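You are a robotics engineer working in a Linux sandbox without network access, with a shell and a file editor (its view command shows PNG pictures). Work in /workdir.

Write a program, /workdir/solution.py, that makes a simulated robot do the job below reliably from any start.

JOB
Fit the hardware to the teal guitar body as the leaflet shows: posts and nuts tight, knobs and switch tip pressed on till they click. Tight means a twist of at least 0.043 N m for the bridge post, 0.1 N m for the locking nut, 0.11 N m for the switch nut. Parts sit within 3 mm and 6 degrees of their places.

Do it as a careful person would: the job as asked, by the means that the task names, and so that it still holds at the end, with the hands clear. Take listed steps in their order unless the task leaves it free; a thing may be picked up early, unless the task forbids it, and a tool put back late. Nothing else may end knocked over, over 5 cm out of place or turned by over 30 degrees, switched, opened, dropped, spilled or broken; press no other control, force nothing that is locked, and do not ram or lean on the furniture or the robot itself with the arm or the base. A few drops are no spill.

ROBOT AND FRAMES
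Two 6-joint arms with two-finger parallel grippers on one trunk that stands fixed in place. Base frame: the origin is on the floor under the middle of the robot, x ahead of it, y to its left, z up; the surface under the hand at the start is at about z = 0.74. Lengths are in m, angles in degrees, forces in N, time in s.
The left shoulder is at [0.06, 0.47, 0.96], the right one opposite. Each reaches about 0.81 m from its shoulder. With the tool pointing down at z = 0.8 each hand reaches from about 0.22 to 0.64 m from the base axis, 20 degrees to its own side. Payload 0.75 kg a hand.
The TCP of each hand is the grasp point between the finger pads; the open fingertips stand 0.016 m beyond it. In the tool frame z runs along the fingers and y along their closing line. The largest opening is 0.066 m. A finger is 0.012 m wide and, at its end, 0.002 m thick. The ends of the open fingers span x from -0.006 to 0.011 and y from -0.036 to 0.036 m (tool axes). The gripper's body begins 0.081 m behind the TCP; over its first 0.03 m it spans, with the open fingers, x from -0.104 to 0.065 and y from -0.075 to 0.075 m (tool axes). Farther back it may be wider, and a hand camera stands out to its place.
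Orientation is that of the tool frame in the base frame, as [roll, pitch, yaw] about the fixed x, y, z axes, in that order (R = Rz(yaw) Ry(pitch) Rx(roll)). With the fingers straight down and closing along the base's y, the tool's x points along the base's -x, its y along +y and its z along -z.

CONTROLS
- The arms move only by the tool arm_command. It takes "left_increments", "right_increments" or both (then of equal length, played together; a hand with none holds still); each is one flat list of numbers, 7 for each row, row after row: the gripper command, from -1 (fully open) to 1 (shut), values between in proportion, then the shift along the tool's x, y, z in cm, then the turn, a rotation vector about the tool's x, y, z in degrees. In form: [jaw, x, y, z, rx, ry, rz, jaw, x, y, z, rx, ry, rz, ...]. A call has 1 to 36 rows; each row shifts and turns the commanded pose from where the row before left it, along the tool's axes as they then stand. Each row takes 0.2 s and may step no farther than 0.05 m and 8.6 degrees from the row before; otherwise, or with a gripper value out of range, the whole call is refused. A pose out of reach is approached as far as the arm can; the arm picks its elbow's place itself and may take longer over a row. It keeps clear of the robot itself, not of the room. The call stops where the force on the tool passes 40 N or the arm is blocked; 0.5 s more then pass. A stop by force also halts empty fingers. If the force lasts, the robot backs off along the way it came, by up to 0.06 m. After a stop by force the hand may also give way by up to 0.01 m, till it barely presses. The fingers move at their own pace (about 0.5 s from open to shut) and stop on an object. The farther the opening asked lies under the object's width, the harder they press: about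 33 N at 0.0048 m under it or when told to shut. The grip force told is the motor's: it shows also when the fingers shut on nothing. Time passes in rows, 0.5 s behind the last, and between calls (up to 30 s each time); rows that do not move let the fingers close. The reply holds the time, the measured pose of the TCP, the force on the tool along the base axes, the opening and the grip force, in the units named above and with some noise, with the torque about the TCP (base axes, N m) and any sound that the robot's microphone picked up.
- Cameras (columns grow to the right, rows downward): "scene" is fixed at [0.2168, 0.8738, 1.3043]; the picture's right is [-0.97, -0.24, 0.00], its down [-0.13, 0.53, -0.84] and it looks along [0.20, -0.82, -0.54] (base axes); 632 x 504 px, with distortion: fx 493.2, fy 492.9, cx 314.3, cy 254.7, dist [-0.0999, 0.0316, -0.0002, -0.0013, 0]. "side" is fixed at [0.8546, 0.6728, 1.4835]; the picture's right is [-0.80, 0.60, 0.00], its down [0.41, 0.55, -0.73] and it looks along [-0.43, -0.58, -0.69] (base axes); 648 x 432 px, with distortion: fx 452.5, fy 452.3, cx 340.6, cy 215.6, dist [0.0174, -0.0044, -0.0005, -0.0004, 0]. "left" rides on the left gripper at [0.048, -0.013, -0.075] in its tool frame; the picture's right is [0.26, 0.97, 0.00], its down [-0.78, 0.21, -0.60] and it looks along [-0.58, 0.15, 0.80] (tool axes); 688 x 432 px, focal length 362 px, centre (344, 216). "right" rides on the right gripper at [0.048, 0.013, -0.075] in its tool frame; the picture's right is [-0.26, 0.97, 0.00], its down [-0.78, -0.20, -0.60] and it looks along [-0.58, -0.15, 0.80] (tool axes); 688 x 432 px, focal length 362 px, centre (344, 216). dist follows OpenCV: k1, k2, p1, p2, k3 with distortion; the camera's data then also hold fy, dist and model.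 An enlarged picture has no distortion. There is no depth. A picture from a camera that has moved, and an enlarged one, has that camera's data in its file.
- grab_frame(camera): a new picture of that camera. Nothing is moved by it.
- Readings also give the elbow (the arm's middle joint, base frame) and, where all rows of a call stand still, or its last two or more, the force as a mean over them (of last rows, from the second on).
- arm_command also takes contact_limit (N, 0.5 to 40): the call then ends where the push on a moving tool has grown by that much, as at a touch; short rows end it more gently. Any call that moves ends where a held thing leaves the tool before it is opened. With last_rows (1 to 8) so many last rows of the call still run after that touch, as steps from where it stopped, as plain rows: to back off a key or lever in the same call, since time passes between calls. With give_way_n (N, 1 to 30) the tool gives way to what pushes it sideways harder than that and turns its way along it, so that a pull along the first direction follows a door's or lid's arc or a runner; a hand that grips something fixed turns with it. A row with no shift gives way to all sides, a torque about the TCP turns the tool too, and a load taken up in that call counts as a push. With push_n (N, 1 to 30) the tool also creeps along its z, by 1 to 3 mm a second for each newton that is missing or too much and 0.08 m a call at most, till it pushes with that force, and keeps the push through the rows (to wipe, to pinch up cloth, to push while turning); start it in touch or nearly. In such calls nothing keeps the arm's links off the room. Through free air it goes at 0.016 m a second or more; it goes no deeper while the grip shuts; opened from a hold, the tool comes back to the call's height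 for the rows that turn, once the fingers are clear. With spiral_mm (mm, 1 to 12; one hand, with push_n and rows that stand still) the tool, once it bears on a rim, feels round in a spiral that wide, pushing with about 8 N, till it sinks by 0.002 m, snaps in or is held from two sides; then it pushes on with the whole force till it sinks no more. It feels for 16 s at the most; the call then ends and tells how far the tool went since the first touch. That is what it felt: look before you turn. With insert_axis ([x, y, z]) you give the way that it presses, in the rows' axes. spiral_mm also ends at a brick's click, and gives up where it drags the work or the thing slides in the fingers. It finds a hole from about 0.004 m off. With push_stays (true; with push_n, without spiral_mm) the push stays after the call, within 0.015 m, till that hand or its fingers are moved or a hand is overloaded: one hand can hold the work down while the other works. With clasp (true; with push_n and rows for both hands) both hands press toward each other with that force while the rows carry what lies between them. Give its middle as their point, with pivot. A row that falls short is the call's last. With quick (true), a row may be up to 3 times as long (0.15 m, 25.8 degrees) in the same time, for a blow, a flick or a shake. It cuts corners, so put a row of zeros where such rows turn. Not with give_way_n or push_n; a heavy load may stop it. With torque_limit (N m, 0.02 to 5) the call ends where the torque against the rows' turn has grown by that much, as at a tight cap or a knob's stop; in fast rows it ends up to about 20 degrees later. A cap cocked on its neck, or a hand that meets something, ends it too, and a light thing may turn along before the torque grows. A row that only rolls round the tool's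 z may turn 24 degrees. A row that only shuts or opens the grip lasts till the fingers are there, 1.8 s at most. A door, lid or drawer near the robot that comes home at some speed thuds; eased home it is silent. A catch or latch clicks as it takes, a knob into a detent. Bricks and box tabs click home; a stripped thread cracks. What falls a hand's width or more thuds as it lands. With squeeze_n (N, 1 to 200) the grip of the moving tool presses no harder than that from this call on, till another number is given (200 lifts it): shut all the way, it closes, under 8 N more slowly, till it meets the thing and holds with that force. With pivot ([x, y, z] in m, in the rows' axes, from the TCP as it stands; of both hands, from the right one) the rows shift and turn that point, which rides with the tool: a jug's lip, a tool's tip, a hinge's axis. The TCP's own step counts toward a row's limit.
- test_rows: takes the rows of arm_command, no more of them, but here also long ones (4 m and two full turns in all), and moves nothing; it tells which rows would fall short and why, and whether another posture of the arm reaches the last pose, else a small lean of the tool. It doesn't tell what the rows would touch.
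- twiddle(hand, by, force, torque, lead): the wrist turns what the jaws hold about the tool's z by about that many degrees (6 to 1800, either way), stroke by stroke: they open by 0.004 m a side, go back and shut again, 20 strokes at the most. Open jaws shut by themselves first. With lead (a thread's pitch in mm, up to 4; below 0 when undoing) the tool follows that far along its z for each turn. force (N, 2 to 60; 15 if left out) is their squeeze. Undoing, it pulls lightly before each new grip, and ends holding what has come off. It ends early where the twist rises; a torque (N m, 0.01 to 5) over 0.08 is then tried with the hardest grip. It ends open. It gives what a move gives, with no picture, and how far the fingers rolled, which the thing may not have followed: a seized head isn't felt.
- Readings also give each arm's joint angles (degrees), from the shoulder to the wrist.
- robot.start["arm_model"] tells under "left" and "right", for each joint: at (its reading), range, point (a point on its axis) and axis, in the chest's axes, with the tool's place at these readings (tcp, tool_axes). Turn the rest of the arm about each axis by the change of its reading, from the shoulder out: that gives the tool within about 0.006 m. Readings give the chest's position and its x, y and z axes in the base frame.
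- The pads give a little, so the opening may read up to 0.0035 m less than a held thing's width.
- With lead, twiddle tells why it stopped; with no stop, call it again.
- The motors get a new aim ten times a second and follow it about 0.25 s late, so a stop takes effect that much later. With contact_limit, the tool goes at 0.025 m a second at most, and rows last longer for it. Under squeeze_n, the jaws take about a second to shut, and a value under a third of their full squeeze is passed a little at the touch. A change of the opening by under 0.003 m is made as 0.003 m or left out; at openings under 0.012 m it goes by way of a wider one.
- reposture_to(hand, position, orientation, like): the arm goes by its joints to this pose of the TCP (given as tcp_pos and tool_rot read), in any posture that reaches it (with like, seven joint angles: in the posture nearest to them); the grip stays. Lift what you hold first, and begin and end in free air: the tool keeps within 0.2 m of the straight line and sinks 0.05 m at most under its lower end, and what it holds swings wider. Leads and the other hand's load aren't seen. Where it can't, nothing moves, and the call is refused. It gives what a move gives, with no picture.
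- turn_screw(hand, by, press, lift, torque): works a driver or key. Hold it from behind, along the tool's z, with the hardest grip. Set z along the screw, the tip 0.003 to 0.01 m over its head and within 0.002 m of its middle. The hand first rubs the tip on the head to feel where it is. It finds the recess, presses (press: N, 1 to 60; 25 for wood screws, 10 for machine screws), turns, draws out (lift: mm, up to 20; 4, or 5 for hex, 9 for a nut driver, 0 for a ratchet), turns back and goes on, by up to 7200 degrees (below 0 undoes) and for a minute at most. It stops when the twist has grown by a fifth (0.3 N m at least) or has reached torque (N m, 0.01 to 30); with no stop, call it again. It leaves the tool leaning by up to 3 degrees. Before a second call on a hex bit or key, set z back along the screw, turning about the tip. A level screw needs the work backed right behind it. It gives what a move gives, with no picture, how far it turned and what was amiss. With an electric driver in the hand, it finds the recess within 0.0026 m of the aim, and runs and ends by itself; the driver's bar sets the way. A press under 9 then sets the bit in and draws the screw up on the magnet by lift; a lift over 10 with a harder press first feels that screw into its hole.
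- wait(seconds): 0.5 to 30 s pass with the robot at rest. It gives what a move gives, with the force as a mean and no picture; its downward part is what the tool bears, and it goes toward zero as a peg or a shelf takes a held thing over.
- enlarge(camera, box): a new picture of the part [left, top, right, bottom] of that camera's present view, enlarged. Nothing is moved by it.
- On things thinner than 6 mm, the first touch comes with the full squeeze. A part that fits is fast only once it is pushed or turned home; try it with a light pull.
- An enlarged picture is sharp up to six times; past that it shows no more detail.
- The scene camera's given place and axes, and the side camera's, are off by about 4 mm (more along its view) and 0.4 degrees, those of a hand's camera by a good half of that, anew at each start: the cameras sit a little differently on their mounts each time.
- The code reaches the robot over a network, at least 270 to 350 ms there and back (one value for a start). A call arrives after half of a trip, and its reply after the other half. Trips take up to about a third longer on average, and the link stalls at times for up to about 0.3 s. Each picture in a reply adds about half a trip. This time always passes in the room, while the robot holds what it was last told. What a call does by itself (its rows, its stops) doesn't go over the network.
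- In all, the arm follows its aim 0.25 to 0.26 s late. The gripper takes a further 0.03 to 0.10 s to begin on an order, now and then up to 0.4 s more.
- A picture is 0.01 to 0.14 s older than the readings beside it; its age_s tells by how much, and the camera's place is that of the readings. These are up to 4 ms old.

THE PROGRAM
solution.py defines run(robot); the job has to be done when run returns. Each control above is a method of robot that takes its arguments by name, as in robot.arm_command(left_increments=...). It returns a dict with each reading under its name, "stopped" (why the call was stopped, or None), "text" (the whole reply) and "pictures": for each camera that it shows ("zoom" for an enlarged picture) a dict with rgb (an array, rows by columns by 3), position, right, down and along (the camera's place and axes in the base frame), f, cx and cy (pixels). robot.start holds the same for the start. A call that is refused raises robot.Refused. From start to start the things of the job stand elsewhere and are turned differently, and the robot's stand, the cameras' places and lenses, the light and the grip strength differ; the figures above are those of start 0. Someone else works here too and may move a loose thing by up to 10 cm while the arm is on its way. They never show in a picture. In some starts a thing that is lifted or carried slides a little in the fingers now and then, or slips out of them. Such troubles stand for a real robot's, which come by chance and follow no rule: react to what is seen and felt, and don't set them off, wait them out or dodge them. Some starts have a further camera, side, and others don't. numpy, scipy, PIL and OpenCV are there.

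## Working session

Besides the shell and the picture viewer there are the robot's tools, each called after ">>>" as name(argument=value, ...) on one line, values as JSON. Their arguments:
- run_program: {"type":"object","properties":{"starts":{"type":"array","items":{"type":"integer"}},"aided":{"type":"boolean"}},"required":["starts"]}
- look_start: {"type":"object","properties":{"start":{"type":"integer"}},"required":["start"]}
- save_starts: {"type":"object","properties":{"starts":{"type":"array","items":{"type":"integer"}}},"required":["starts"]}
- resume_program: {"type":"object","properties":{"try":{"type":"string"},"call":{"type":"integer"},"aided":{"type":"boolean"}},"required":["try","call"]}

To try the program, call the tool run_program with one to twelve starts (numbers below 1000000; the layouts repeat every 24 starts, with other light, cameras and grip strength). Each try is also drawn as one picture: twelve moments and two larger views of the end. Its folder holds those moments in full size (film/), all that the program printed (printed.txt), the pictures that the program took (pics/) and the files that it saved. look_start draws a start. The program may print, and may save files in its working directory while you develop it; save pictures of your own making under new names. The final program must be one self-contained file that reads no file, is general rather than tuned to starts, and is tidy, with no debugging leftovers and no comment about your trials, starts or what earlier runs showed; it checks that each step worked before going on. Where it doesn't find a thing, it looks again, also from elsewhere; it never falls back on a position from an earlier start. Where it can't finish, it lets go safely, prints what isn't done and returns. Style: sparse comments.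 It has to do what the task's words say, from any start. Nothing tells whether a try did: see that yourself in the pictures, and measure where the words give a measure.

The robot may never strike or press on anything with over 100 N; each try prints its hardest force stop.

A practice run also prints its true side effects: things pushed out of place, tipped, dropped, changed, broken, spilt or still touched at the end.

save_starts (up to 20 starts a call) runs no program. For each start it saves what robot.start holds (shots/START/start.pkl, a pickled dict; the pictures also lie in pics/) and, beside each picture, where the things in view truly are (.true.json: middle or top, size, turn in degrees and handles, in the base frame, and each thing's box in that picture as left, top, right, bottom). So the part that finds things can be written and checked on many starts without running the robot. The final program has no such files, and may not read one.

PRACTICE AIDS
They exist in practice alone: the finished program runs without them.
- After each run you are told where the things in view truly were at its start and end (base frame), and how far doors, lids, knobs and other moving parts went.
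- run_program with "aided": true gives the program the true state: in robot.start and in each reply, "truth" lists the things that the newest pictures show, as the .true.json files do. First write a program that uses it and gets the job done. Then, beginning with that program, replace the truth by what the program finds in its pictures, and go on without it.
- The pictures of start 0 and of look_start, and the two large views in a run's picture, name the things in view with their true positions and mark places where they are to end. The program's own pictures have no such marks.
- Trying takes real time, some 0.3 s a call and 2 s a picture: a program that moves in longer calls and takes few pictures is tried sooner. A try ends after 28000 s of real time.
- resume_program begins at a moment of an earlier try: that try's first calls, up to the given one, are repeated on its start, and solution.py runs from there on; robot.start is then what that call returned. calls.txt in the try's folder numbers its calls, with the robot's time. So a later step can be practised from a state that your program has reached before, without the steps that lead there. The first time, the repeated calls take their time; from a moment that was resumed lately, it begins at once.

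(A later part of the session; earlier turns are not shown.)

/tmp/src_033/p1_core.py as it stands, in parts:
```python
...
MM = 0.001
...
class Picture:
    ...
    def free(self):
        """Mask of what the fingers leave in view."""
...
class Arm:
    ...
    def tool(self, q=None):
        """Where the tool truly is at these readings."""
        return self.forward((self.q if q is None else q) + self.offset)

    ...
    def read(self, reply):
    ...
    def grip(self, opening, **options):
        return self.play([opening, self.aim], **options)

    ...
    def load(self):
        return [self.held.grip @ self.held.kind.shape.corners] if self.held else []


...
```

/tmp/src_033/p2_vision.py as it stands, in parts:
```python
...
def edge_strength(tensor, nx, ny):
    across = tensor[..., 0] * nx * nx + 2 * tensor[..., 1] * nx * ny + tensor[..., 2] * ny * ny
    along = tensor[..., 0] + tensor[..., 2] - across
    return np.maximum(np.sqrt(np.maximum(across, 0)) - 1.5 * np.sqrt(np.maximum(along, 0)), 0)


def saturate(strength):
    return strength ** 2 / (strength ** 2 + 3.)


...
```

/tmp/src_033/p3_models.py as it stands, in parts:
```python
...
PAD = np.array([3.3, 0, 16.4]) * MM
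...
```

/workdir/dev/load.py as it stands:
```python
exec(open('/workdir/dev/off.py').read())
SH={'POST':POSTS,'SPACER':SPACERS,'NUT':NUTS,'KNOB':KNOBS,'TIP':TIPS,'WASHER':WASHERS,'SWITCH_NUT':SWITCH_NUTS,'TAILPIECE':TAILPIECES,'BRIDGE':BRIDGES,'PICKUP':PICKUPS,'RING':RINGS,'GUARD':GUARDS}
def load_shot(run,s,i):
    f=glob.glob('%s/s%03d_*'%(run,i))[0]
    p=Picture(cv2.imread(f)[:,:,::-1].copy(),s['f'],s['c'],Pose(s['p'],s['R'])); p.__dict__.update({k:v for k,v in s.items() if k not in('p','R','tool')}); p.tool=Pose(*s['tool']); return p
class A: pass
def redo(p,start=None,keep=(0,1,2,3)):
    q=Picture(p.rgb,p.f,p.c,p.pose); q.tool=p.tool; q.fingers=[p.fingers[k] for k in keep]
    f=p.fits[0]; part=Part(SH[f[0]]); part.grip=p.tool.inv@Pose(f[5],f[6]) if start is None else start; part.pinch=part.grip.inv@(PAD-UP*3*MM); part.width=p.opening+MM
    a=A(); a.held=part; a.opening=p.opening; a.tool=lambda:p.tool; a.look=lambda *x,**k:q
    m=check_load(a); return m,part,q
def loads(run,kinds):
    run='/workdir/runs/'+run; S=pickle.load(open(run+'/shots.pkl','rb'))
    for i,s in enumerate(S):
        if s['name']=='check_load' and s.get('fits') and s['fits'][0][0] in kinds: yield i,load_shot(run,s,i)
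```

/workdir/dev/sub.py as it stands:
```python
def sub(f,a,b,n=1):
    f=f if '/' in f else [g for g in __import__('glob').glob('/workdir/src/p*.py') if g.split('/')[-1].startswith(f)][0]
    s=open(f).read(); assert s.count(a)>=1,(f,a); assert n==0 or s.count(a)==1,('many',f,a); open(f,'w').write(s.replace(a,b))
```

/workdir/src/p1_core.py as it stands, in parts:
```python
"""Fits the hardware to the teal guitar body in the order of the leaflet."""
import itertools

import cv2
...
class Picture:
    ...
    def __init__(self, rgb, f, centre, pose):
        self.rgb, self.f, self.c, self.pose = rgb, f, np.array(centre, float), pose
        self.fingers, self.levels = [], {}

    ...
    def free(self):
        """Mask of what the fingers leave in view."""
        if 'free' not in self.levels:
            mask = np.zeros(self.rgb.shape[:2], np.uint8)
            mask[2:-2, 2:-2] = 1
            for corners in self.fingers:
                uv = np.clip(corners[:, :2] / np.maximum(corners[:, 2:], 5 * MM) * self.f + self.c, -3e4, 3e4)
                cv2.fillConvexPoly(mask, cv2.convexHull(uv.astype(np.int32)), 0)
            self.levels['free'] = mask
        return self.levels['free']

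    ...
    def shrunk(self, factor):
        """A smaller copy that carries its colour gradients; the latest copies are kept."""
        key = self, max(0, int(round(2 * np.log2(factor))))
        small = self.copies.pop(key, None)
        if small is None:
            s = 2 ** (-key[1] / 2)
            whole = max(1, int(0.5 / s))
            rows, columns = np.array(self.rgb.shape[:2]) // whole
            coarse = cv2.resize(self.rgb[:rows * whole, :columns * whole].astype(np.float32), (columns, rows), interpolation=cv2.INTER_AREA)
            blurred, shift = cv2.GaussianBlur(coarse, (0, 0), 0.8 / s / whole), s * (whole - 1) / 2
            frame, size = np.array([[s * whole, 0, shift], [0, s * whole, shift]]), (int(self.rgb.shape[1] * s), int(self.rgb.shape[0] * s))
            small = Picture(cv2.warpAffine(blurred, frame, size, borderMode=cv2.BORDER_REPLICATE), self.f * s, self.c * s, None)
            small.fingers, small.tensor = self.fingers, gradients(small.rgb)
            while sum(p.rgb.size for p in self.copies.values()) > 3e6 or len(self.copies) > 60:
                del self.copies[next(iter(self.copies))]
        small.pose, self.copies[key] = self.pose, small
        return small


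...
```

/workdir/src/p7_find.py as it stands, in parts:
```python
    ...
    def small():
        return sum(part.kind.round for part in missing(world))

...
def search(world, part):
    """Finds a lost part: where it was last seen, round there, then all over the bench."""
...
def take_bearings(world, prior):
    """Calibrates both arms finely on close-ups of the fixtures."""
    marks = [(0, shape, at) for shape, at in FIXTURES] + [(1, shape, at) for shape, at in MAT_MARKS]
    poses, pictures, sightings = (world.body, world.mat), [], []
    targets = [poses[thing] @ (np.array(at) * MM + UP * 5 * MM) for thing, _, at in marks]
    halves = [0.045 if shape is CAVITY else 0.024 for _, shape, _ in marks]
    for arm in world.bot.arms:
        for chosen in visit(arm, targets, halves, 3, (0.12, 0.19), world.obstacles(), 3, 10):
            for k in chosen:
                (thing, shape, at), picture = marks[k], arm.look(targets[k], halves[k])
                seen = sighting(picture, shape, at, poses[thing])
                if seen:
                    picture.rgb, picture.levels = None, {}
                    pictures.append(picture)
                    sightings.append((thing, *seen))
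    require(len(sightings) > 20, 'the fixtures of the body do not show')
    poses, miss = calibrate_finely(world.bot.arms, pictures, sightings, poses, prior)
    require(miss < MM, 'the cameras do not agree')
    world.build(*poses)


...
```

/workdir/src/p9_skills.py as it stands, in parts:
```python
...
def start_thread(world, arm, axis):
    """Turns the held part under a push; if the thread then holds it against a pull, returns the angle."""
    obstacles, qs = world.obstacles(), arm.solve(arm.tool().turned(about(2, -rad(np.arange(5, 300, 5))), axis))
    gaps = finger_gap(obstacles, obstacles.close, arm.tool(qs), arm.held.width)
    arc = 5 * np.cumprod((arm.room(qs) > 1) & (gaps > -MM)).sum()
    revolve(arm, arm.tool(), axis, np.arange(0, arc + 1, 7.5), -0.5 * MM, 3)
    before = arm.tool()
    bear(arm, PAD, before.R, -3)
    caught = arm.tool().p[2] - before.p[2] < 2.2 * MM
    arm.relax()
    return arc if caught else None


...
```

```bash
cd /workdir; cat src/p2_vision.py src/p4_calibrate.py
```

```text
# ---------------------------------------------------------------- edge models

class Turned:
    """A solid of revolution, from its outline of (radius, height) in mm, walked with the inside on the left."""

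    def __init__(self, outline, faint=()):
        self.outline = np.array(outline, float) * MM
        self.faint, self.cache = faint, {}
        self.radius, self.height = self.outline.max(0)
        self.solid = np.zeros((600, 250), np.uint8)
        cv2.fillPoly(self.solid, [np.round(self.outline * 1e4 + [10, 100]).astype(np.int32)], 1)
        self.solid[:, :11] = self.solid[:, 11:12]
        self.solid = cv2.erode(self.solid, np.ones((3, 3), np.uint8))
        r, z = resample(self.outline, 0.7 * MM)[0].T
        self.cloud = np.vstack([circle(0, 0, z, r, 8 + int(9000 * r)) for r, z in zip(r, z)])
        self.corners = np.vstack([circle(0, 0, z, r, 12) for r, z in cv2.convexHull(np.float32(self.outline))[:, 0] if r > 0])

    def edges(self, eye, step):
        """Points and tangents of the creases and silhouettes that show from eye."""
        eye = eye - UP * self.height / 2
        key = tilt, far, step = 4 * round(deg(np.arctan2(np.hypot(*eye[:2]), eye[2])) / 4), round(np.log2(norm(eye))), step
        if key not in self.cache:
            self.cache[key] = self.trace(about(1, rad(tilt)) @ UP * 2. ** far + UP * self.height / 2, step)
        return self.cache[key] @ about(2, -np.arctan2(eye[1], eye[0]))

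    def trace(self, eye, step):
        points, tangents = [], []
        for i, ((r, z), (r1, z1)) in enumerate(zip(self.outline, np.roll(self.outline, -1, 0))):
            if r > 0:
                a = np.linspace(0, 2 * np.pi, max(8, int(2 * np.pi * r / step)), endpoint=False)
                if i in self.faint:
                    out, (r0, z0) = eye[0] * np.cos(a) + eye[1] * np.sin(a) - r, self.outline[i - 1]
                    a = a[(out * (z - z0) > (eye[2] - z) * (r - r0)) != (out * (z1 - z) > (eye[2] - z) * (r1 - r))]
                points.append(np.c_[r * np.cos(a), r * np.sin(a), np.full(len(a), z)])
                tangents.append(np.c_[-np.sin(a), np.cos(a), 0 * a])
            if z1 - z > 0.9 * MM and r > 0:
                c = (r + (r1 - r) / (z1 - z) * (eye[2] - z)) / max(norm(eye[:2]), 1e-6)
                n = max(1, int(np.hypot(r1 - r, z1 - z) / step))
                for side in (-1, 1) if abs(c) < 1 else ():
                    out = heading(bearing(eye) + side * deg(np.arccos(c)))
                    foot, along = out * r + UP * z, out * (r1 - r) + UP * (z1 - z)
                    points.append(foot + along * (np.arange(n)[:, None] + 0.5) / n)
                    tangents.append(np.tile(unit(along), (n, 1)))
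        edges = np.array([np.vstack(points), np.vstack(tangents)])
        return edges[:, ~self.hides(edges[0], eye)]

    def hides(self, points, eye):
        march = np.r_[0.2, 0.4, 0.7, np.arange(1, 36, 0.7)] * MM
        X = points[:, None] + unit(eye - points)[:, None] * march[:, None]
        r = np.clip(np.hypot(X[..., 0], X[..., 1]) * 1e4 + 10.5, 0, 249).astype(int)
        return self.solid[np.clip(X[..., 2] * 1e4 + 100.5, 0, 599).astype(int), r].any(1)


class Drawn:
    """Closed curves that show from above, in mm."""

    def __init__(self, *curves):
        self.curves, self.cache = curves, {}

    def edges(self, eye, step):
        if step not in self.cache:
            self.cache[step] = np.hstack([resample(np.array(c) * MM, step) for c in self.curves])
        return self.cache[step]


class Flat(Drawn):
    """A flat thing: its outline at the top, further tiers of its body, and other curves that show on it."""

    def __init__(self, outline, *marks, tiers=()):
        super().__init__(outline, *tiers, *marks)
        self.tops = [np.array(c) * MM for c in (outline, *tiers)]
        self.radius, self.height = norm(self.tops[0][:, :2], axis=1).max(), self.tops[-1][0, 2]
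        self.cloud = np.vstack([filled(c) for c in self.tops])


class Plate(Flat):
    """A flat part as it shows from any side; a wall's far rim shows where it faces the eye by more than glance."""

    def __init__(self, outline, *marks, tiers=(), holes=(), windows=(), dots=(), glance=0.65):
        super().__init__(outline, *holes, *windows, *marks, tiers=tiers)
        self.faces = [(c, UP, i <= len(tiers)) for i, c in enumerate(self.curves)] + [(level(c, 0), -UP, False) for c in holes]
        self.faces += [(level(c, 0), -UP, True) for c in (outline, *[w[::-1] for w in windows])]
        self.faces += [(c * (1, side, 1), (0, side, 0), False) for c in dots for side in (1, -1)]
        self.glance, self.rim, rim = glance, resample(self.tops[0], 0.7 * MM), resample(self.tops[0], 6 * MM)[0]
        self.cloud = np.vstack([self.cloud, filled(level(self.tops[0], 0)), *[level(self.rim[0], z) for z in np.arange(0, rim[0, 2], 0.7 * MM)]])
        self.corners = np.vstack([rim, level(rim, 0), *[resample(c, 6 * MM)[0] for c in self.tops[1:]]])

    def edges(self, eye, step):
        if step not in self.cache:
            found = [(*resample(np.array(c) * MM, step), face, wall) for c, face, wall in self.faces]
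            self.cache[step] = np.hstack([(p, t, 0 * p + face, np.cross(t, UP) * wall) for p, t, face, wall in found])
        points, _, face, wall = edges = self.cache[step]
        view = unit(eye - points)
        seen = (np.sum(face * view, 1) > 0.3 * (face[:, 2] == 0)) | (np.sum(wall * view, 1) > self.glance)
        rim, view = self.rim[0], unit(eye - self.rim[0])
        facing = np.sum(self.rim[1][:, ::-1][:, 1:] * (1, -1) * view[:, :2], 1) > 0
        ends = rim[(facing != np.roll(facing, 1)) & (abs(view[:, 2]) < np.sqrt(1 - self.glance ** 2))]
        upright = (ends * (1, 1, 0) + np.arange(step / 2, rim[0, 2], step)[:, None, None] * UP).reshape(-1, 3)
        return np.hstack([edges[:2, seen], (upright, 0 * upright + UP)])


class Group:
    """Shapes at their places, in mm."""

    def __init__(self, *members):
        self.members = [(shape, np.array(at, float) * MM) for shape, at in members]

    def edges(self, eye, step):
        found = []
        for shape, at in self.members:
            points, tangents = shape.edges(eye - at, step)
            edges = np.c_[points + at, tangents]
            for other, there in self.members:
                if isinstance(other, Turned) and there is not at and norm((there - at)[:2]) < 10 * MM:
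                    edges = edges[~other.hides(edges[:, :3] - there, eye - there)]
            found.append(edges)
        return np.split(np.vstack(found), 2, 1)


class Above:
    """What shows of a shape above a height in mm."""

    def __init__(self, shape, z):
        self.shape, self.z = shape, z * MM

    def edges(self, eye, step):
        edges = np.array(self.shape.edges(eye, step))
        return edges[:, edges[0, :, 2] > self.z]


def resample(curve, step):
    """Evenly spaced points and tangents of a closed curve."""
    closed = np.vstack([curve, curve[:1]])
    run = np.r_[0, np.cumsum(norm(np.diff(closed, axis=0), axis=1))]
    n = max(6, int(run[-1] / step))
    s = (np.arange(n) + 0.5) * run[-1] / n
    i = np.searchsorted(run, s) - 1
    along = unit(closed[i + 1] - closed[i])
    return closed[i] + along * (s - run[i])[:, None], along


def filled(curve, step=0.7 * MM):
    """Points that cover the inside of a level curve."""
    low = curve.min(0)
    cells = np.round((curve - low)[:, 1::-1] / step).astype(np.int32)
    inside = np.argwhere(cv2.fillPoly(np.zeros(cells.max(0)[::-1] + 1, np.uint8), [cells], 1))
    return low + np.c_[inside, 0 * inside[:, 0]] * step


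def level(points, z):
    return np.c_[np.array(points, float)[:, :2], np.full(len(points), z)]


def circle(x, y, z, r, n=32):
    a = np.linspace(0, 2 * np.pi, n, endpoint=False)
    return np.c_[x + r * np.cos(a), y + r * np.sin(a), 0 * a + z]


def oblong(x, y, z, length, width, corner):
    a = rad(np.arange(4)[:, None] * 90 + np.linspace(0, 90, 9)).ravel()
    sx, sy = np.repeat([1, -1, -1, 1], 9), np.repeat([1, 1, -1, -1], 9)
    points = np.c_[x + sx * (length / 2 - corner) + corner * np.cos(a), y + sy * (width / 2 - corner) + corner * np.sin(a), 0 * a + z]
    return points[norm(points - np.roll(points, 1, 0), axis=1) > 1e-6]


# ---------------------------------------------------------------- fitting

def edge_strength(tensor, nx, ny):
    across = tensor[..., 0] * nx * nx + 2 * tensor[..., 1] * nx * ny + tensor[..., 2] * ny * ny
    along = tensor[..., 0] + tensor[..., 2] - across
    return np.maximum(np.sqrt(np.maximum(across, 0)) - 1.5 * np.sqrt(np.maximum(along, 0)), 0)


def saturate(strength):
    return strength ** 2 / (strength ** 2 + 3.)


def outline_in(picture, shape, pose, step):
    """The model's edge points in the room and in the picture, with their normals there."""
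    points, tangents = shape.edges(pose.inv @ picture.pose.p, step)
    X = pose @ points
    uv = picture.project(X)
    t = unit(picture.project(X + tangents @ pose.R.T * 1e-4) - uv)
    return X, uv, np.c_[t[:, 1], -t[:, 0]]


def probe(picture, shape, pose, slack, step, within=1.):
    """Seeks the nearest picture edge across each model edge; gives its distance and how well it matches."""
    small = picture.shrunk(slack / 1.6 / picture.grain(pose.p))
    X, uv, n = outline_in(small, shape, pose, step)
    seen = small.sees(X) & (norm(X - picture.pose.p, axis=1) < within)
    X, uv, n = X[seen], uv[seen], n[seen]
    if len(X) < 6:
        return None
    grain = (X - small.pose.p) @ small.pose.axis / small.f
    spread = max(slack / np.median(grain), 0.7)
    offsets = np.linspace(-3, 3, 19) * spread
    taps = (uv[:, None] + n[:, None] * offsets[:, None]).astype(np.float32)
    s = edge_strength(cv2.remap(small.tensor, taps, None, cv2.INTER_LINEAR), n[:, :1], n[:, 1:])
    a, b, c = s[:, :-2], s[:, 1:-1], s[:, 2:]
    d = offsets[1:-1] + spread / 3 * np.clip(0.5 * (a - c) / np.minimum(a - 2 * b + c, -1e-6), -0.5, 0.5)
    match = saturate(b) * ((b >= a) & (b >= c)) * np.exp(-0.5 * (d / spread) ** 2)
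    i = np.arange(len(X)), match.argmax(1)
    across = n @ small.pose.R[:, :2].T
    rays = X - small.pose.p
    slope = across - small.pose.axis * (np.sum(across * rays, 1) / (rays @ small.pose.axis))[:, None]
    return X, slope, d[i] * grain, match[i], seen.mean()


def freedom(*ways):
    """Rows of (shift, turn) that a fit may use, each scaled to one standard deviation."""
    return np.array([np.r_[way * size, 0, 0, 0] if kind == 'shift' else np.r_[0, 0, 0, way * rad(size)]
                     for kind, way, size in ((k, np.array(w, float), s) for k, w, s in ways)])


def level_freedom(shift=0.01, height=0., yaw=0.):
    return freedom(('shift', (1, 0, 0), shift), ('shift', (0, 1, 0), shift), ('shift', UP, height), ('turn', UP, yaw))


def fit(pictures, shape, pose, ways, slacks=(0.8, 0.5, 0.3, 0.2, 0.15), step=0.6 * MM, pivot=None):
    """Refines a pose against the pictures; gives it with the share of its edges that match and that show."""
    start, x = pose, np.zeros(len(ways))
    pivot = start.p if pivot is None else pivot
    for slack in [*slacks, slacks[-1]]:
        found = [f for f in (probe(p, shape, pose, slack * MM, step) for p in pictures) if f]
        if not found:
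            return start, 0., 0.
        X, slope, d, match = (np.concatenate([f[k] for f in found]) for k in range(4))
        A = np.c_[slope, np.cross(X - pivot - (x @ ways)[:3], slope)] @ ways.T
        dx = np.zeros(len(ways))
        for _ in range(3):
            w = match / (1 + ((d - A @ dx) / (0.6 * slack * MM)) ** 2) / (2 * slack * MM) ** 2
            dx = np.linalg.solve(A.T * w @ A + np.eye(len(ways)), A.T @ (w * d) - x)
        x += dx
        move = x @ ways
        pose = start.turned(turn(move[3:]), pivot) + move[:3]
    return pose, float(match.mean()), float(np.mean([f[4] for f in found]))


def fit_each(pictures, shape, pose, slacks, step):
    """Like fit, but for each picture alone and only across its view, as the cameras' places are a little off."""
    return [fit([p], shape, pose, freedom(*[('shift', way, MM) for way in p.pose.R.T[:2]]), slacks, step) for p in pictures]


def responses(small):
    """For twelve directions, how much more of an edge each pixel shows than its surroundings."""
    if 'responses' not in small.levels:
        maps = np.float32([saturate(edge_strength(small.tensor, np.cos(a), np.sin(a))) for a in np.arange(12) * np.pi / 12])
        maps = np.where(small.free() > 0, maps - cv2.blur(maps.mean(0), (7, 7)), np.float32(0.12))
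        small.levels['responses'] = np.pad(maps, ((0, 0), (100, 100), (100, 100)), constant_values=0.05)
    return small.levels['responses']


def scores(small, uv, normals, r):
    """The summed response under these edge pixels, for each shift of up to r pixels."""
    windows = np.lib.stride_tricks.sliding_window_view(responses(small), (2 * r + 1,) * 2, (1, 2))
    u, v = np.clip(np.round(uv).astype(int) + 100 - r, 0, np.array(windows.shape[2:0:-1]) - 1).T
    return windows[np.round(np.arctan2(normals[:, 1], normals[:, 0]) * 12 / np.pi).astype(int) % 12, v, u].sum(0)


def slide(picture, shape, pose, reach, grain=0.45 * MM, step=1. * MM):
    """Slides the model's picture about by up to reach; gives the best score and the pose on the same level."""
    small = picture.shrunk(grain / picture.grain(pose.p))
    X, uv, n = outline_in(small, shape, pose, step)
    r = int(min(reach / small.grain(pose.p), 48)) + 1
    _, best, _, at = cv2.minMaxLoc(scores(small, uv, n, r))
    middle = X.mean(0)
    moved = small.on_level(small.project(middle) + at - r, middle[2])
    return best / len(X), pose + (moved - middle)


# ---------------------------------------------------------------- calibration

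def fingertip_in_camera(arm, pictures):
    """Where the middle of the fingertips lies in the camera's frame, from their outline in many pictures."""
    stack = np.array([cv2.GaussianBlur(p.rgb, (0, 0), 0.7).max(2) for p in pictures])
    high = np.percentile(stack, 80, axis=0).astype(np.float32)
    outline = Picture(np.dstack([np.clip(high, 0, 255)] * 3), pictures[0].f, pictures[0].c, arm.lens)
    level = cv2.threshold(high.astype(np.uint8), 0, 255, cv2.THRESH_OTSU)[0]
    dark = Picture(np.dstack([(high > level) * 100.] * 3), outline.f, outline.c, arm.lens)
    tip, root = blade(0), blade(30)
    edges = [both_fingers(pair, pictures[0].opening) for pair in ([tip[3], root[3]], [tip[0], root[0]], [tip[0], tip[2]])]
    shape = Drawn(*(np.vstack([edge, edge[1] + 1e-6]) / MM for pair in edges for edge in pair))
    ways = freedom(*[('shift', way, 0.004) for way in np.eye(3)], *[('turn', way, 0.3) for way in np.eye(3)])
    pose = fit([dark], shape, Pose(), ways, (4, 3, 2, 1.5, 1, 0.6), pivot=PAD)[0]
    pose, match, _ = fit([outline], shape, pose, ways, (0.5, 0.3, 0.2), pivot=PAD)
    return arm.lens.inv @ (pose @ PAD), match


def keypoints(picture):
    mask = cv2.erode(picture.free(), np.ones((15, 15), np.uint8))
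    sift = cv2.SIFT_create(1000, contrastThreshold=0.015, enable_precise_upscale=True)
    keys, looks = sift.detectAndCompute(cv2.cvtColor(picture.rgb, cv2.COLOR_RGB2GRAY), mask)
    if len(keys) < 20:
        return None
    uv = np.array([k.pt for k in keys])
    return picture.on_level(uv, 0.77), uv, np.sqrt(looks / looks.sum(1, keepdims=True))


def feature_sightings(pictures):
    """Pairs of pictures with the pixels that show the same feature."""
    found = {i: f for i, f in enumerate(map(keypoints, pictures)) if f}
    for i, j in itertools.combinations(found, 2):
        (at, uv, looks), (at2, uv2, looks2) = found[i], found[j]
        alike = looks @ looks2.T * (cdist(at, at2) < 0.1)
        best, gaps = alike.argmax(1), np.sqrt(np.maximum(1 - np.partition(alike, -2, 1)[:, -2:], 0))
        a = np.flatnonzero((gaps[:, 1] < 0.75 * gaps[:, 0]) & (gaps[:, 1] < 0.33) & (alike.argmax(0)[best] == np.arange(len(best))))
        if len(a) >= 12:
            f, c = pictures[i].f, pictures[i].c
            sound = cv2.findEssentialMat((uv[a] - c) / f, (uv2[best[a]] - c) / f, np.eye(3), cv2.RANSAC, 0.999, 0.8 / f)[1]
            if sound is not None and sound.sum() >= 10:
                yield from (((i, j), (uv[k], uv2[best[k]])) for k in a[sound.ravel() > 0][:40])


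LEEWAY = np.r_[rad([0.5, 0.7, 0.7, 2.5, 2.5, 2.5]), [3 * MM] * 3, rad([0.3] * 3)]


def settings(arms):
    return np.concatenate([np.r_[arm.offset, arm.mount] / LEEWAY for arm in arms])


def eyes(arms, pictures, x):
    """Gives the arms the settings x; returns the cameras' poses for these pictures."""
    poses = Pose(np.zeros((len(pictures), 3)), np.zeros((len(pictures), 3, 3)))
    for arm, values in zip(arms, x.reshape(-1, 12) * LEEWAY):
        arm.offset, arm.mount = values[:6], values[6:]
        own = np.array([p.arm is arm for p in pictures])
        found = arm.tool(np.array([p.q for p in pictures])[own]) @ arm.eye()
        poses.p[own], poses.R[own] = found.p, found.R
    return poses


def calibrate_roughly(arms, pictures):
    """Fits joint offsets and camera mounts so that the rays to each feature meet; returns how well they are known."""
    tips = [fingertip_in_camera(arm, [p for p in pictures if p.arm is arm]) for arm in arms]
    source, uv = (np.array(a).swapaxes(0, 1) for a in zip(*feature_sightings(pictures)))
    rays = unit(np.dstack([(uv - pictures[0].c) / pictures[0].f, np.ones(source.shape)]))

    def misses(x):
        poses = eyes(arms, pictures, x)
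        (a, b), (d, e) = poses.p[source], apply(poses.R[source], rays)
        gap = np.sum(np.cross(unit(b - a), d) * e, 1) / norm(np.cross(unit(b - a), d), axis=1)
        fingers = [(arm.eye().inv @ PAD - tip) / (0.15 * MM) * (match > 0.5) for arm, (tip, match) in zip(arms, tips)]
        return gap * pictures[0].f, np.r_[x, np.ravel(fingers)]

    def residual(x):
        gap, prior = misses(x)
        return np.r_[gap * trust / 3, prior]

    x = settings(arms)
    for leeway in (30, 15, 8, 4, 2, 1.5, 1, 1):
        trust = 1 / (1 + (misses(x)[0] / leeway) ** 2) ** 0.75
        r = residual(x)
        J = np.array([residual(x + 1e-3 * way) - r for way in np.eye(len(x))]).T / 1e-3
        x = x - np.linalg.lstsq(J, r, rcond=None)[0]
    eyes(arms, pictures, x)
    for picture in pictures:
        picture.arm.place_picture(picture)
    return x, J.T @ J


def calibrate_on(arms, pictures, things, height, prior, slacks):
    """Refines the calibration together with the level poses of known things, by their edges; returns those poses.

    The things keep their heights relative to the first, which stands at about height."""
    x0, knowledge = prior
    x, poses, n = settings(arms), [pose for shape, pose in things], len(x0)
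    for slack in slacks:
        moved = [eyes(arms, pictures, x + 1e-4 * way) for way in np.eye(n)]
        here = eyes(arms, pictures, x)
        sway = np.stack([np.c_[m.p - here.p, rotvec(m.R @ flip(here.R))] for m in moved], -1) / 1e-4
        blocks = []
        for picture, J in zip(pictures, sway):
            picture.arm.place_picture(picture)
            for k, ((shape, _), pose) in enumerate(zip(things, poses)):
                fine = slack * picture.grain(picture.pose.p + picture.pose.axis * 0.25) ** 0.5 / MM ** 0.5
                found = probe(picture, shape, pose, fine * MM, 1.5 * MM, 0.4)
                if found:
                    X, slope, d, match, _ = found
                    A = np.zeros((len(d), n + 1 + 3 * len(things)))
                    A[:, :n], A[:, n] = -np.c_[slope, np.cross(X - picture.pose.p, slope)] @ J, slope[:, 2] * 0.01
                    A[:, n + 1 + 3 * k:n + 4 + 3 * k] = np.c_[slope[:, :2] * 0.01, np.cross(X - pose.p, slope)[:, 2] * 0.05]
                    blocks.append((A / (fine * MM), d / (fine * MM), match / (4 + len(d) / 10)))
        A, d, match = map(np.concatenate, zip(*blocks))
        H, dx = np.eye(A.shape[1]), np.zeros(A.shape[1])
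        H[:n, :n], H[n, n] = knowledge, 400
        for _ in range(5):
            w = match / (1 + ((d - A @ dx) / 0.6) ** 2)
            dx = np.linalg.solve(A.T * w @ A + H, A.T @ (w * d) - H[:, :n + 1] @ np.r_[x - x0, (poses[0].p[2] - height) / 0.01])
        x = x + dx[:n]
        poses = [pose.turned(about(2, 0.05 * yaw), pose.p) + 0.01 * np.array([u, v, dx[n]])
                 for pose, (u, v, yaw) in zip(poses, dx[n + 1:].reshape(-1, 3))]
    eyes(arms, pictures, x)
    for picture in pictures:
        picture.arm.place_picture(picture)
    return poses


def sighting(picture, shape, at, pose):
    """The ray to a fixture that stands at a known place of a thing, with the point of the thing that it meets."""
    place = pose @ Pose(np.array(at) * MM)
    found, match, shown = fit([picture], shape, slide(picture, shape, place, 0.012)[1], level_freedom(0.005, 0.002))
    if match > 0.5 and shown > 0.6:
        middle = outline_in(picture, shape, found, MM)[0].mean(0)
        return unit(picture.pose.inv @ middle), found.inv @ middle + np.array(at) * MM


def calibrate_finely(arms, pictures, sightings, poses, prior):
    """Refines the calibration and the level poses of things from sightings of (thing, ray, point); returns poses and miss."""
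    x0, knowledge = prior
    things, rays, points = map(np.array, zip(*sightings))
    root = np.linalg.cholesky(0.04 * knowledge + np.eye(24)).T

    def placed(x):
        return [pose.turned(about(2, 0.03 * y[3]), pose.p) + y[:3] * (0.01, 0.01, 0.001) for pose, y in zip(poses, x[24:].reshape(-1, 4))]

    def misses(x):
        X = np.array([pose @ points for pose in placed(x)])[things, np.arange(len(things))]
        return np.cross(eyes(arms, pictures, x[:24]).inv @ X, rays) / (0.3 * MM)

    def residual(x):
        return np.r_[(misses(x) * trust).ravel(), root @ (x[:24] - x0), x[24:]]

    x = np.r_[settings(arms), np.zeros(4 * len(poses))]
    for leeway in (20, 8, 4, 2, 2):
        trust = 1 / (1 + (norm(misses(x), axis=1, keepdims=True) / leeway) ** 2) ** 0.75
        r = residual(x)
        J = np.array([residual(x + 1e-3 * way) - r for way in np.eye(len(x))]).T / 1e-3
        x = x - np.linalg.lstsq(J, r, rcond=None)[0]
    return placed(x), np.median(norm(misses(x), axis=1)) * 0.3 * MM
```

```bash
cd /workdir; cat > /tmp/a.py <<'E'
import glob,re
for f in sorted(glob.glob('/workdir/runs/033_*/out.txt')):
    L=open(f).read().split('\n'); kind=''; cur=None
    for i,l in enumerate(L):
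        if '=====' in l: kind=l.split('=====')[1].strip()
        if 'best_stroke' in l: cur=[]; tq=[]
        if cur is not None and 'revolve' in l and 'open' in l:
            cur.append(float(re.search(r'open ([\d.]+)',l)[1])); tq.append(float(re.search(r'tq (-?[\d.]+)',l)[1]))
        if cur is not None and re.search(r'\]\s+screw ',l):
            if cur: print(f.split('/')[-2][9:],kind[:6],len(cur),'first',cur[0],'max',max(cur),'min',min(cur),'last',cur[-5:],'tq',tq[-5:],'TROUBLE' if 'TROUBLE' in l else '')
            cur=None
E
python /tmp/a.py
```

```text
120 POSTS 27 first 14.4 max 14.4 min 14.4 last [14.4, 14.4, 14.4, 14.4, 14.4] tq [0.14, 0.12, 0.17, 0.08, 0.16] 
120 POSTS 20 first 14.6 max 14.6 min 14.3 last [14.3, 14.6, 14.4, 14.3, 14.6] tq [0.21, 0.12, 0.09, 0.23, 0.13] 
120 NUTS 33 first 14.8 max 15.0 min 14.6 last [14.6, 14.6, 14.8, 14.6, 14.6] tq [0.21, 0.17, 0.12, 0.06, 0.15] 
120 NUTS 30 first 14.6 max 15.3 min 13.6 last [14.8, 14.8, 14.8, 15.3, 13.6] tq [0.18, 0.03, 0.18, 0.14, -0.04] TROUBLE
120 NUTS 4 first 15.0 max 15.0 min 14.6 last [15.0, 14.8, 14.6, 14.8] tq [0.12, 0.09, 0.1, 0.17] 
120 SWITCH 38 first 17.9 max 17.9 min 17.4 last [17.8, 17.5, 17.6, 17.4, 17.5] tq [0.15, 0.07, 0.07, 0.05, 0.16] 
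121 POSTS 27 first 14.3 max 14.5 min 14.3 last [14.3, 14.3, 14.5, 14.3, 14.3] tq [0.08, 0.31, 0.17, 0.09, 0.23] 
121 POSTS 18 first 14.5 max 14.5 min 14.3 last [14.3, 14.3, 14.5, 14.3, 14.3] tq [0.09, 0.21, 0.21, 0.1, 0.28] 
121 NUTS 25 first 14.7 max 14.7 min 14.3 last [14.5, 14.5, 14.7, 14.7, 14.3] tq [0.1, 0.31, 0.22, 0.1, 0.16] 
121 NUTS 25 first 14.5 max 15.0 min 14.3 last [14.3, 14.3, 14.5, 14.7, 15.0] tq [0.07, 0.13, 0.27, 0.19, 0.19] 
121 SWITCH 145 first 17.6 max 17.8 min 14.5 last [16.9, 17.2, 16.5, 15.4, 14.5] tq [0.1, 0.09, 0.13, 0.15, 0.12] TROUBLE
122 POSTS 24 first 14.2 max 14.5 min 14.2 last [14.2, 14.5, 14.5, 14.2, 14.5] tq [0.07, 0.21, 0.1, 0.17, 0.2] 
122 POSTS 17 first 14.5 max 14.5 min 14.2 last [14.2, 14.2, 14.5, 14.5, 14.2] tq [0.11, 0.22, 0.2, 0.09, 0.21] 
122 NUTS 30 first 14.5 max 14.9 min 14.5 last [14.9, 14.9, 14.5, 14.5, 14.5] tq [0.16, 0.1, 0.1, 0.15, 0.24] 
122 NUTS 12 first 14.5 max 14.5 min 14.5 last [14.5, 14.5, 14.5, 14.5, 14.5] tq [0.01, 0.08, 0.07, 0.05, 0.06] TROUBLE
122 NUTS 12 first 14.5 max 14.9 min 14.5 last [14.5, 14.5, 14.5, 14.5, 14.9] tq [0.09, 0.09, 0.16, 0.19, 0.16] 
122 SWITCH 49 first 17.5 max 17.8 min 17.2 last [17.8, 17.8, 17.2, 17.2, 17.2] tq [0.04, 0.02, 0.16, 0.17, 0.25] 
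123 POSTS 26 first 14.4 max 14.5 min 14.3 last [14.3, 14.4, 14.4, 14.4, 14.3] tq [0.15, 0.2, 0.12, 0.08, 0.16] 
123 POSTS 20 first 14.3 max 14.4 min 14.3 last [14.3, 14.3, 14.4, 14.3, 14.3] tq [0.14, 0.21, 0.1, 0.1, 0.22] 
123 NUTS 28 first 14.5 max 14.7 min 14.4 last [14.5, 14.7, 14.7, 14.5, 14.4] tq [0.18, 0.2, 0.11, 0.1, 0.2] 
123 NUTS 27 first 14.5 max 14.9 min 14.5 last [14.7, 14.9, 14.5, 14.5, 14.9] tq [0.17, 0.07, 0.04, 0.18, 0.15] 
123 SWITCH 51 first 17.8 max 17.8 min 17.3 last [17.3, 17.3, 17.7, 17.5, 17.3] tq [0.15, 0.31, 0.17, 0.05, 0.2] 
125 POSTS 25 first 14.3 max 14.3 min 14.3 last [14.3, 14.3, 14.3, 14.3, 14.3] tq [0.1, 0.1, 0.01, 0.08, 0.15] 
125 POSTS 26 first 14.3 max 14.6 min 14.3 last [14.3, 14.3, 14.3, 14.3, 14.3] tq [0.23, 0.13, 0.11, 0.2, 0.22] 
125 NUTS 39 first 14.8 max 14.8 min 14.3 last [14.8, 14.6, 14.3, 14.3, 14.6] tq [0.12, 0.17, 0.1, 0.19, 0.19] 
125 NUTS 29 first 14.8 max 14.8 min 14.3 last [14.6, 14.8, 14.6, 14.6, 14.8] tq [0.21, 0.13, 0.08, 0.26, 0.2] 
125 SWITCH 40 first 17.1 max 17.9 min 17.1 last [17.4, 17.6, 17.9, 17.4, 17.4] tq [0.29, 0.27, 0.15, 0.06, 0.28] 
126 POSTS 19 first 14.4 max 14.4 min 14.2 last [14.4, 14.4, 14.4, 14.4, 14.4] tq [0.01, 0.06, 0.15, 0.16, 0.19] 
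126 POSTS 24 first 14.4 max 14.4 min 14.2 last [14.4, 14.4, 14.4, 14.4, 14.4] tq [0.18, 0.14, 0.13, 0.13, 0.24] 
126 NUTS 40 first 14.8 max 14.9 min 14.6 last [14.9, 14.9, 14.8, 14.6, 14.6] tq [0.21, 0.18, 0.08, 0.14, 0.2] 
126 NUTS 30 first 14.6 max 14.8 min 14.6 last [14.6, 14.8, 14.6, 14.6, 14.8] tq [0.18, 0.12, 0.14, 0.15, 0.21] 
126 SWITCH 39 first 17.8 max 17.8 min 17.1 last [17.6, 17.3, 17.3, 17.3, 17.5] tq [0.07, 0.17, 0.12, 0.22, 0.28] 
128 POSTS 27 first 14.4 max 14.4 min 14.4 last [14.4, 14.4, 14.4, 14.4, 14.4] tq [0.21, 0.13, 0.16, 0.09, 0.14] 
128 POSTS 18 first 14.4 max 14.4 min 14.4 last [14.4, 14.4, 14.4, 14.4, 14.4] tq [0.05, 0.11, 0.15, 0.16, 0.14] 
128 NUTS 26 first 14.4 max 14.8 min 14.4 last [14.4, 14.8, 14.4, 14.4, 14.8] tq [0.18, 0.17, 0.03, 0.14, 0.17] 
128 NUTS 31 first 14.4 max 14.8 min 14.4 last [14.4, 14.8, 14.8, 14.4, 14.4] tq [0.12, 0.17, 0.18, 0.08, 0.22] 
128 SWITCH 39 first 17.8 max 17.8 min 17.0 last [17.4, 17.4, 17.4, 17.4, 17.8] tq [0.06, 0.13, 0.19, 0.27, 0.22] 
131 POSTS 24 first 14.4 max 14.4 min 14.3 last [14.3, 14.3, 14.3, 14.3, 14.4] tq [0.05, 0.08, 0.17, 0.27, 0.19] 
131 POSTS 17 first 14.3 max 14.4 min 14.3 last [14.3, 14.3, 14.4, 14.4, 14.3] tq [0.05, 0.08, 0.2, 0.18, 0.16] 
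131 NUTS 29 first 14.4 max 14.8 min 14.4 last [14.6, 14.4, 14.4, 14.6, 14.6] tq [0.09, 0.11, 0.24, 0.28, 0.21] 
131 NUTS 25 first 14.4 max 14.8 min 14.4 last [14.6, 14.6, 14.6, 14.8, 14.8] tq [0.07, 0.09, 0.2, 0.2, 0.17] 
131 SWITCH 50 first 17.3 max 17.9 min 17.3 last [17.7, 17.7, 17.7, 17.3, 17.3] tq [0.1, 0.29, 0.19, 0.13, 0.31] 
132 POSTS 25 first 14.4 max 14.4 min 14.4 last [14.4, 14.4, 14.4, 14.4, 14.4] tq [0.05, 0.09, 0.21, 0.19, 0.14] 
132 POSTS 20 first 14.4 max 14.4 min 14.4 last [14.4, 14.4, 14.4, 14.4, 14.4] tq [0.12, 0.23, 0.17, 0.04, 0.24] 
132 NUTS 27 first 14.4 max 14.6 min 14.4 last [14.4, 14.6, 14.6, 14.4, 14.4] tq [0.09, 0.17, 0.15, 0.07, 0.2] 
132 NUTS 31 first 14.4 max 14.9 min 14.4 last [14.4, 14.6, 14.4, 14.4, 14.6] tq [0.21, 0.1, 0.12, 0.25, 0.18] 
132 SWITCH 50 first 17.3 max 17.8 min 17.0 last [17.0, 17.3, 17.3, 17.3, 17.5] tq [0.1, 0.03, 0.24, 0.26, 0.29] 
134 POSTS 21 first 14.4 max 14.4 min 14.0 last [14.4, 14.4, 14.0, 14.4, 14.4] tq [0.09, 0.23, 0.18, -0.01, 0.23] 
134 POSTS 26 first 14.4 max 14.4 min 14.0 last [14.4, 14.4, 14.4, 14.0, 14.4] tq [0.13, 0.12, 0.25, 0.23, 0.18] 
134 NUTS 33 first 14.8 max 14.8 min 14.4 last [14.8, 14.8, 14.4, 14.4, 14.4] tq [0.02, 0.08, 0.05, 0.11, 0.14] TROUBLE
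134 NUTS 6 first 14.4 max 14.8 min 14.4 last [14.8, 14.8, 14.4, 14.4, 14.8] tq [0.18, 0.08, 0.12, 0.21, 0.18] 
134 NUTS 25 first 14.4 max 14.8 min 14.4 last [14.8, 14.4, 14.4, 14.8, 14.8] tq [0.07, 0.16, 0.23, 0.16, 0.18] TROUBLE
134 NUTS 3 first 14.4 max 14.4 min 14.4 last [14.4, 14.4, 14.4] tq [0.08, 0.09, 0.16] 
134 SWITCH 38 first 17.2 max 17.9 min 17.2 last [17.5, 17.2, 17.2, 17.2, 17.2] tq [0.1, 0.14, 0.12, 0.2, 0.23] 
140 POSTS 30 first 14.4 max 14.6 min 14.3 last [14.3, 14.6, 14.3, 14.3, 14.6] tq [0.08, 0.19, 0.05, 0.26, 0.18] 
140 POSTS 18 first 14.6 max 14.6 min 14.3 last [14.3, 14.3, 14.3, 14.4, 14.6] tq [0.05, 0.09, 0.15, 0.23, 0.14] 
140 NUTS 30 first 14.8 max 14.8 min 14.4 last [14.8, 14.7, 14.6, 14.7, 14.4] tq [0.08, 0.08, 0.22, 0.17, 0.21] 
140 NUTS 31 first 14.6 max 14.8 min 14.4 last [14.6, 14.6, 14.6, 14.6, 14.8] tq [0.02, 0.08, 0.17, 0.2, 0.19] 
140 SWITCH 37 first 17.5 max 17.8 min 17.1 last [17.6, 17.5, 17.1, 17.2, 17.4] tq [0.08, 0.08, 0.23, 0.3, 0.31] 
142 POSTS 26 first 14.5 max 14.7 min 14.5 last [14.5, 14.5, 14.5, 14.5, 14.5] tq [0.09, 0.2, 0.1, 0.08, 0.25] 
142 POSTS 17 first 14.5 max 14.7 min 14.5 last [14.5, 14.5, 14.7, 14.5, 14.5] tq [0.08, 0.15, 0.15, 0.07, 0.18] 
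142 NUTS 31 first 14.7 max 14.9 min 14.5 last [14.7, 14.9, 14.7, 14.5, 14.7] tq [0.2, 0.14, 0.11, 0.14, 0.21] 
142 NUTS 28 first 14.5 max 14.9 min 14.5 last [14.9, 14.7, 14.7, 14.7, 14.5] tq [0.13, 0.06, 0.05, 0.04, 0.17] 
```

```bash
cd /workdir; cat > /tmp/a.py <<'E'
import glob,re
for f in sorted(glob.glob('/workdir/runs/033_*/out.txt')):
    L=open(f).read().split('\n'); kind=''; cur=None; tot=0
    for i,l in enumerate(L):
        if '=====' in l: kind=l.split('=====')[1].strip()
        m=re.search(r'start_thread \d+s (\d+)',l)
        if m: tot=int(m[1]); cur=[]; last=0
        if cur is not None and 'revolve' in l and 'open' in l:
            a,b=map(float,re.search(r'revolve (\d+)\.\.(\d+)',l).groups())
            if a<=12: last=0
            tot+=b-last; last=b
            cur.append((tot,float(re.search(r'tq (-?[\d.]+)',l)[1]),'|' if a<=12 else ''))
        if cur is not None and 'RESULT' in l:
            due={'POSTS':1620,'NUTS':1800,'SWITCH_NUTS':2016}[kind]
            if kind!='POSTS': print(f.split('/')[-2][9:],kind[:3],' '.join('%s%d:%d'%(s,t-due,round(q*100)) for t,q,s in cur[-19:]))
            cur=None
E
python /tmp/a.py
```

```text
120 NUT -590:5 |-490:4 -390:6 -380:7 |-280:9 -220:6 -200:6 -180:10 -170:6 |-150:6 -130:9 -110:6 -90:5 -70:9 -50:21 -40:17 -30:12 -20:6 -10:15
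120 NUT -160:11 -140:4 -120:5 -100:9 -80:9 -60:10 -40:16 -20:9 -5:9 |15:5 35:18 |45:3 55:18 65:14 |75:-4 |85:12 95:9 105:10 115:17
121 NUT |-805:5 -705:7 -605:7 |-505:2 -405:3 -305:6 |-220:8 -200:10 -180:5 -160:8 -140:8 -120:7 -100:6 -80:6 -60:10 -40:31 -30:22 -20:10 -10:16
121 NUT |-805:8 -705:7 -605:4 |-505:11 -405:8 -305:5 |-220:4 -200:5 -180:4 -160:5 -140:6 -120:3 -100:4 -80:9 -60:7 -40:13 -20:27 -10:19 -5:19
121 SWI |-1:7 |14:4 |29:6 |44:1 |59:6 |74:2 |89:8 |104:4 |119:6 |134:7 |149:4 |164:11 |179:4 |194:8 |209:10 |224:9 |239:13 |254:15 |264:12
122 NUT -605:6 |-505:5 -405:7 -380:8 |-280:3 -220:5 -200:6 -180:5 -160:4 -155:9 |-135:5 -115:11 -95:7 -75:7 -55:16 -45:10 -35:10 -25:15 -15:24
122 NUT -935:7 |-835:7 -735:1 -650:8 |-550:7 -450:5 -365:6 |-265:6 -220:5 -200:8 -180:5 -160:6 -140:12 -120:5 -100:9 -80:9 |-60:16 -50:19 -40:16
122 SWI -171:1 -151:3 -131:6 -111:6 |-91:7 -71:5 -51:1 -31:9 -11:5 9:5 |29:7 49:6 69:7 89:11 109:4 129:2 |149:16 159:17 169:25
123 NUT |-685:7 -585:6 -500:5 |-400:8 -300:7 -220:5 -215:2 |-195:7 -175:7 -155:5 -135:6 -115:5 -95:5 -75:12 -55:18 -45:20 -35:11 -25:10 -15:20
123 NUT -650:1 |-550:2 -450:6 -365:6 |-265:7 -220:4 -200:1 -180:4 -160:6 -140:5 -120:4 -100:3 -80:7 |-60:8 -40:17 -30:7 -20:4 -10:18 0:15
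123 SWI -121:9 -101:11 |-81:8 -61:2 -41:7 -21:5 -1:9 19:11 |39:4 59:0 79:4 99:6 119:3 139:11 |159:15 179:31 189:17 199:5 209:20
125 NUT |-395:8 -375:7 |-275:8 -255:9 |-220:9 -200:5 -180:8 -160:6 -140:6 -135:6 |-115:5 -95:8 -75:5 -55:7 -35:12 -15:17 |-5:10 5:19 15:19
125 NUT -610:2 -510:3 |-410:5 -310:7 -220:9 -210:10 |-190:6 -170:3 -150:5 -130:10 -110:8 -90:7 -70:9 -50:15 -30:21 -20:13 -10:8 0:26 10:20
125 SWI -81:7 -61:8 -41:8 -21:6 -1:10 19:6 39:8 59:10 79:11 |99:5 119:3 139:5 159:7 179:14 199:29 209:27 219:15 229:6 239:28
126 NUT -375:7 |-275:8 -255:10 |-220:4 -200:3 -180:7 -160:7 -140:6 -135:8 |-115:6 -95:4 -75:7 -55:4 -35:12 -15:21 |-5:18 5:8 15:14 25:20
126 NUT -365:5 |-265:7 -220:6 -200:7 -180:11 -160:10 -140:10 -120:12 -100:7 -80:10 |-60:13 -40:16 -30:7 -20:15 -10:18 0:12 10:14 20:15 30:21
126 SWI -140:7 -120:5 -100:8 -80:4 -66:5 |-46:9 -26:6 -6:6 14:12 34:9 54:8 74:7 94:7 114:6 134:7 154:17 164:12 174:22 184:28
128 NUT -735:8 -650:4 |-550:4 -450:8 -365:6 |-265:4 -220:9 -200:5 -180:6 -160:4 -140:9 -120:8 -100:8 -80:10 |-60:18 -50:17 -40:3 -30:14 -20:17
128 NUT |-505:12 -405:11 -380:10 |-280:8 -220:17 -200:10 -180:10 -160:9 -155:8 |-135:6 -115:1 -95:6 -75:8 -55:6 -35:12 -15:17 -5:18 5:8 15:22
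128 SWI -101:7 -81:8 -61:6 -41:6 -21:5 -1:8 19:12 39:10 59:10 79:10 |99:6 119:5 139:7 159:6 179:6 199:13 219:19 229:27 239:22
131 NUT -630:7 -605:6 |-505:7 -405:8 -380:7 |-280:6 -220:8 -200:3 -180:7 -160:10 -155:3 |-135:11 -115:12 -95:8 -75:9 -55:11 -35:24 -25:28 -15:21
131 NUT |-895:11 -795:5 -710:4 |-610:9 -510:9 -425:6 |-325:3 -225:6 -205:10 -185:8 -165:5 -145:6 -140:11 |-120:3 -100:7 -80:9 -60:20 -50:20 -40:17
131 SWI -131:3 -111:7 -91:8 |-71:8 -51:5 -31:2 -11:5 9:8 29:7 |49:6 69:5 89:3 109:7 129:6 149:10 |169:29 179:19 189:13 199:31
132 NUT -780:8 |-680:2 -580:7 -495:6 |-395:1 -295:6 -220:11 -210:5 |-190:3 -170:2 -150:6 -130:4 -110:3 -90:7 -70:9 -50:17 -40:15 -30:7 -20:20
132 NUT |-445:8 -345:6 -305:9 |-220:3 -200:2 -180:3 -160:7 -140:9 -120:5 -100:7 -80:5 -65:9 |-45:13 -25:14 -5:21 |5:10 15:12 25:25 35:18
132 SWI -141:5 -121:3 -101:3 |-81:7 -61:6 -41:5 -21:6 -1:5 19:5 |39:6 59:4 79:5 99:9 119:9 139:10 |159:3 179:24 189:26 199:29
134 NUT |-375:4 -355:11 |-255:5 -235:7 |-215:5 -195:6 -175:5 -155:3 -135:2 -115:8 |-95:5 -75:11 -55:14 |-35:9 -15:18 -5:8 5:12 15:21 20:18
134 NUT |-505:6 -405:9 -305:8 |-220:5 -200:8 -180:7 -160:5 -140:6 -120:2 -100:7 -80:4 -60:7 -40:16 -20:23 -10:16 -5:18 |5:8 15:9 25:16
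134 SWI -121:7 -101:4 -81:8 -61:3 -41:7 -21:5 -1:6 19:4 39:4 59:7 79:9 |99:5 119:4 139:7 159:10 179:14 189:12 |199:20 209:23
140 NUT |-640:8 |-550:7 |-460:5 |-370:9 |-280:9 |-220:2 -200:7 -190:6 |-170:9 -150:11 -130:4 -110:4 -100:8 |-80:11 -60:8 -40:8 -20:22 -10:17 |0:21
140 NUT |-750:9 -715:5 |-615:6 -580:7 |-480:3 -445:5 |-345:7 -310:4 |-220:8 -200:7 -180:8 -175:7 |-155:9 -135:7 -115:2 -95:8 -75:17 -65:20 -55:19
140 SWI -141:13 -121:4 -101:9 -81:5 -61:7 -41:10 -21:9 -1:10 19:10 39:7 59:8 79:10 |99:9 119:10 139:8 159:8 179:23 189:30 199:31
142 NUT |-445:8 -345:7 -305:6 |-220:7 -200:7 -180:6 -160:8 -140:4 -120:7 -100:8 -80:8 -65:12 |-45:13 -25:17 -15:20 -5:14 5:11 15:14 25:21
142 NUT |-505:7 -405:8 -305:4 |-220:7 -200:10 -180:7 -160:11 -140:2 -120:7 -100:7 -80:6 -60:9 -40:16 -30:18 -20:13 -10:6 -5:5 |5:4 15:17
```

```bash
cd /workdir; cat dev/sub.py; cat > /tmp/e.py <<'E'
exec(open('/workdir/dev/sub.py').read())
# memory
sub('p1','import itertools\n','import functools\nimport itertools\n')
sub('p1',"self.fingers, self.levels = [], {}","self.fingers, self.mask = [], None")
sub('p1',"""        if 'free' not in self.levels:
            mask = np.zeros(self.rgb.shape[:2], np.uint8)
            mask[2:-2, 2:-2] = 1
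""","""        if self.mask is None:
            self.mask = np.zeros(self.rgb.shape[:2], np.uint8)
            self.mask[2:-2, 2:-2] = 1
""")
sub('p1',"""                cv2.fillConvexPoly(mask, cv2.convexHull(uv.astype(np.int32)), 0)
            self.levels['free'] = mask
        return self.levels['free']""","""                cv2.fillConvexPoly(self.mask, cv2.convexHull(uv.astype(np.int32)), 0)
        return self.mask""")
sub('p1',"len(self.copies) > 60","len(self.copies) > 40")
sub('p2','''def responses(small):
    """For twelve directions, how much more of an edge each pixel shows than its surroundings."""
    if 'responses' not in small.levels:
        maps = np.float32([saturate(edge_strength(small.tensor, np.cos(a), np.sin(a))) for a in np.arange(12) * np.pi / 12])
        maps = np.where(small.free() > 0, maps - cv2.blur(maps.mean(0), (7, 7)), np.float32(0.12))
        small.levels['responses'] = np.pad(maps, ((0, 0), (100, 100), (100, 100)), constant_values=0.05)
    return small.levels['responses']''','''@functools.lru_cache(4)
def responses(small):
    """For twelve directions, how much more of an edge each pixel shows than its surroundings."""
    maps = np.float32([saturate(edge_strength(small.tensor, np.cos(a), np.sin(a))) for a in np.arange(12) * np.pi / 12])
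    maps = np.where(small.free() > 0, maps - cv2.blur(maps.mean(0), (7, 7)), np.float32(0.12))
    return np.pad(maps, ((0, 0), (100, 100), (100, 100)), constant_values=0.05)''')
sub('p7',"picture.rgb, picture.levels = None, {}","picture.rgb = picture.mask = None")
# thread test
sub('p9',"caught = arm.tool().p[2] - before.p[2] < 2.2 * MM","caught = arm.tool().p[2] - before.p[2] < 2.2 * MM or arm.force[2] < -4.3")
E
python /tmp/e.py; grep -n "levels" src/*.py | grep -v "levels,\|levels =\|in levels\|levels\[z\]\|levels)" ; cat > /tmp/a.py <<'E'
exec(open('/workdir/dev/load.py').read())
for i,p in loads('033_start142',['PICKUP']):
    m,part,q=redo(p); print(i,round(m,2),(part.grip.p-PAD)/MM,part.grip.axis)
E
OMP_NUM_THREADS=1 python /tmp/a.py
```

```text
def sub(f,a,b,n=1):
    f=f if '/' in f else [g for g in __import__('glob').glob('/workdir/src/p*.py') if g.split('/')[-1].startswith(f)][0]
    s=open(f).read(); assert s.count(a)>=1,(f,a); assert n==0 or s.count(a)==1,('many',f,a); open(f,'w').write(s.replace(a,b))
176 0.76 [-2.42 -0.36 15.42] [ 0.13 -0.01 -0.99]
178 0.74 [-2.5  -0.39 15.54] [ 0.12 -0.   -0.99]
```

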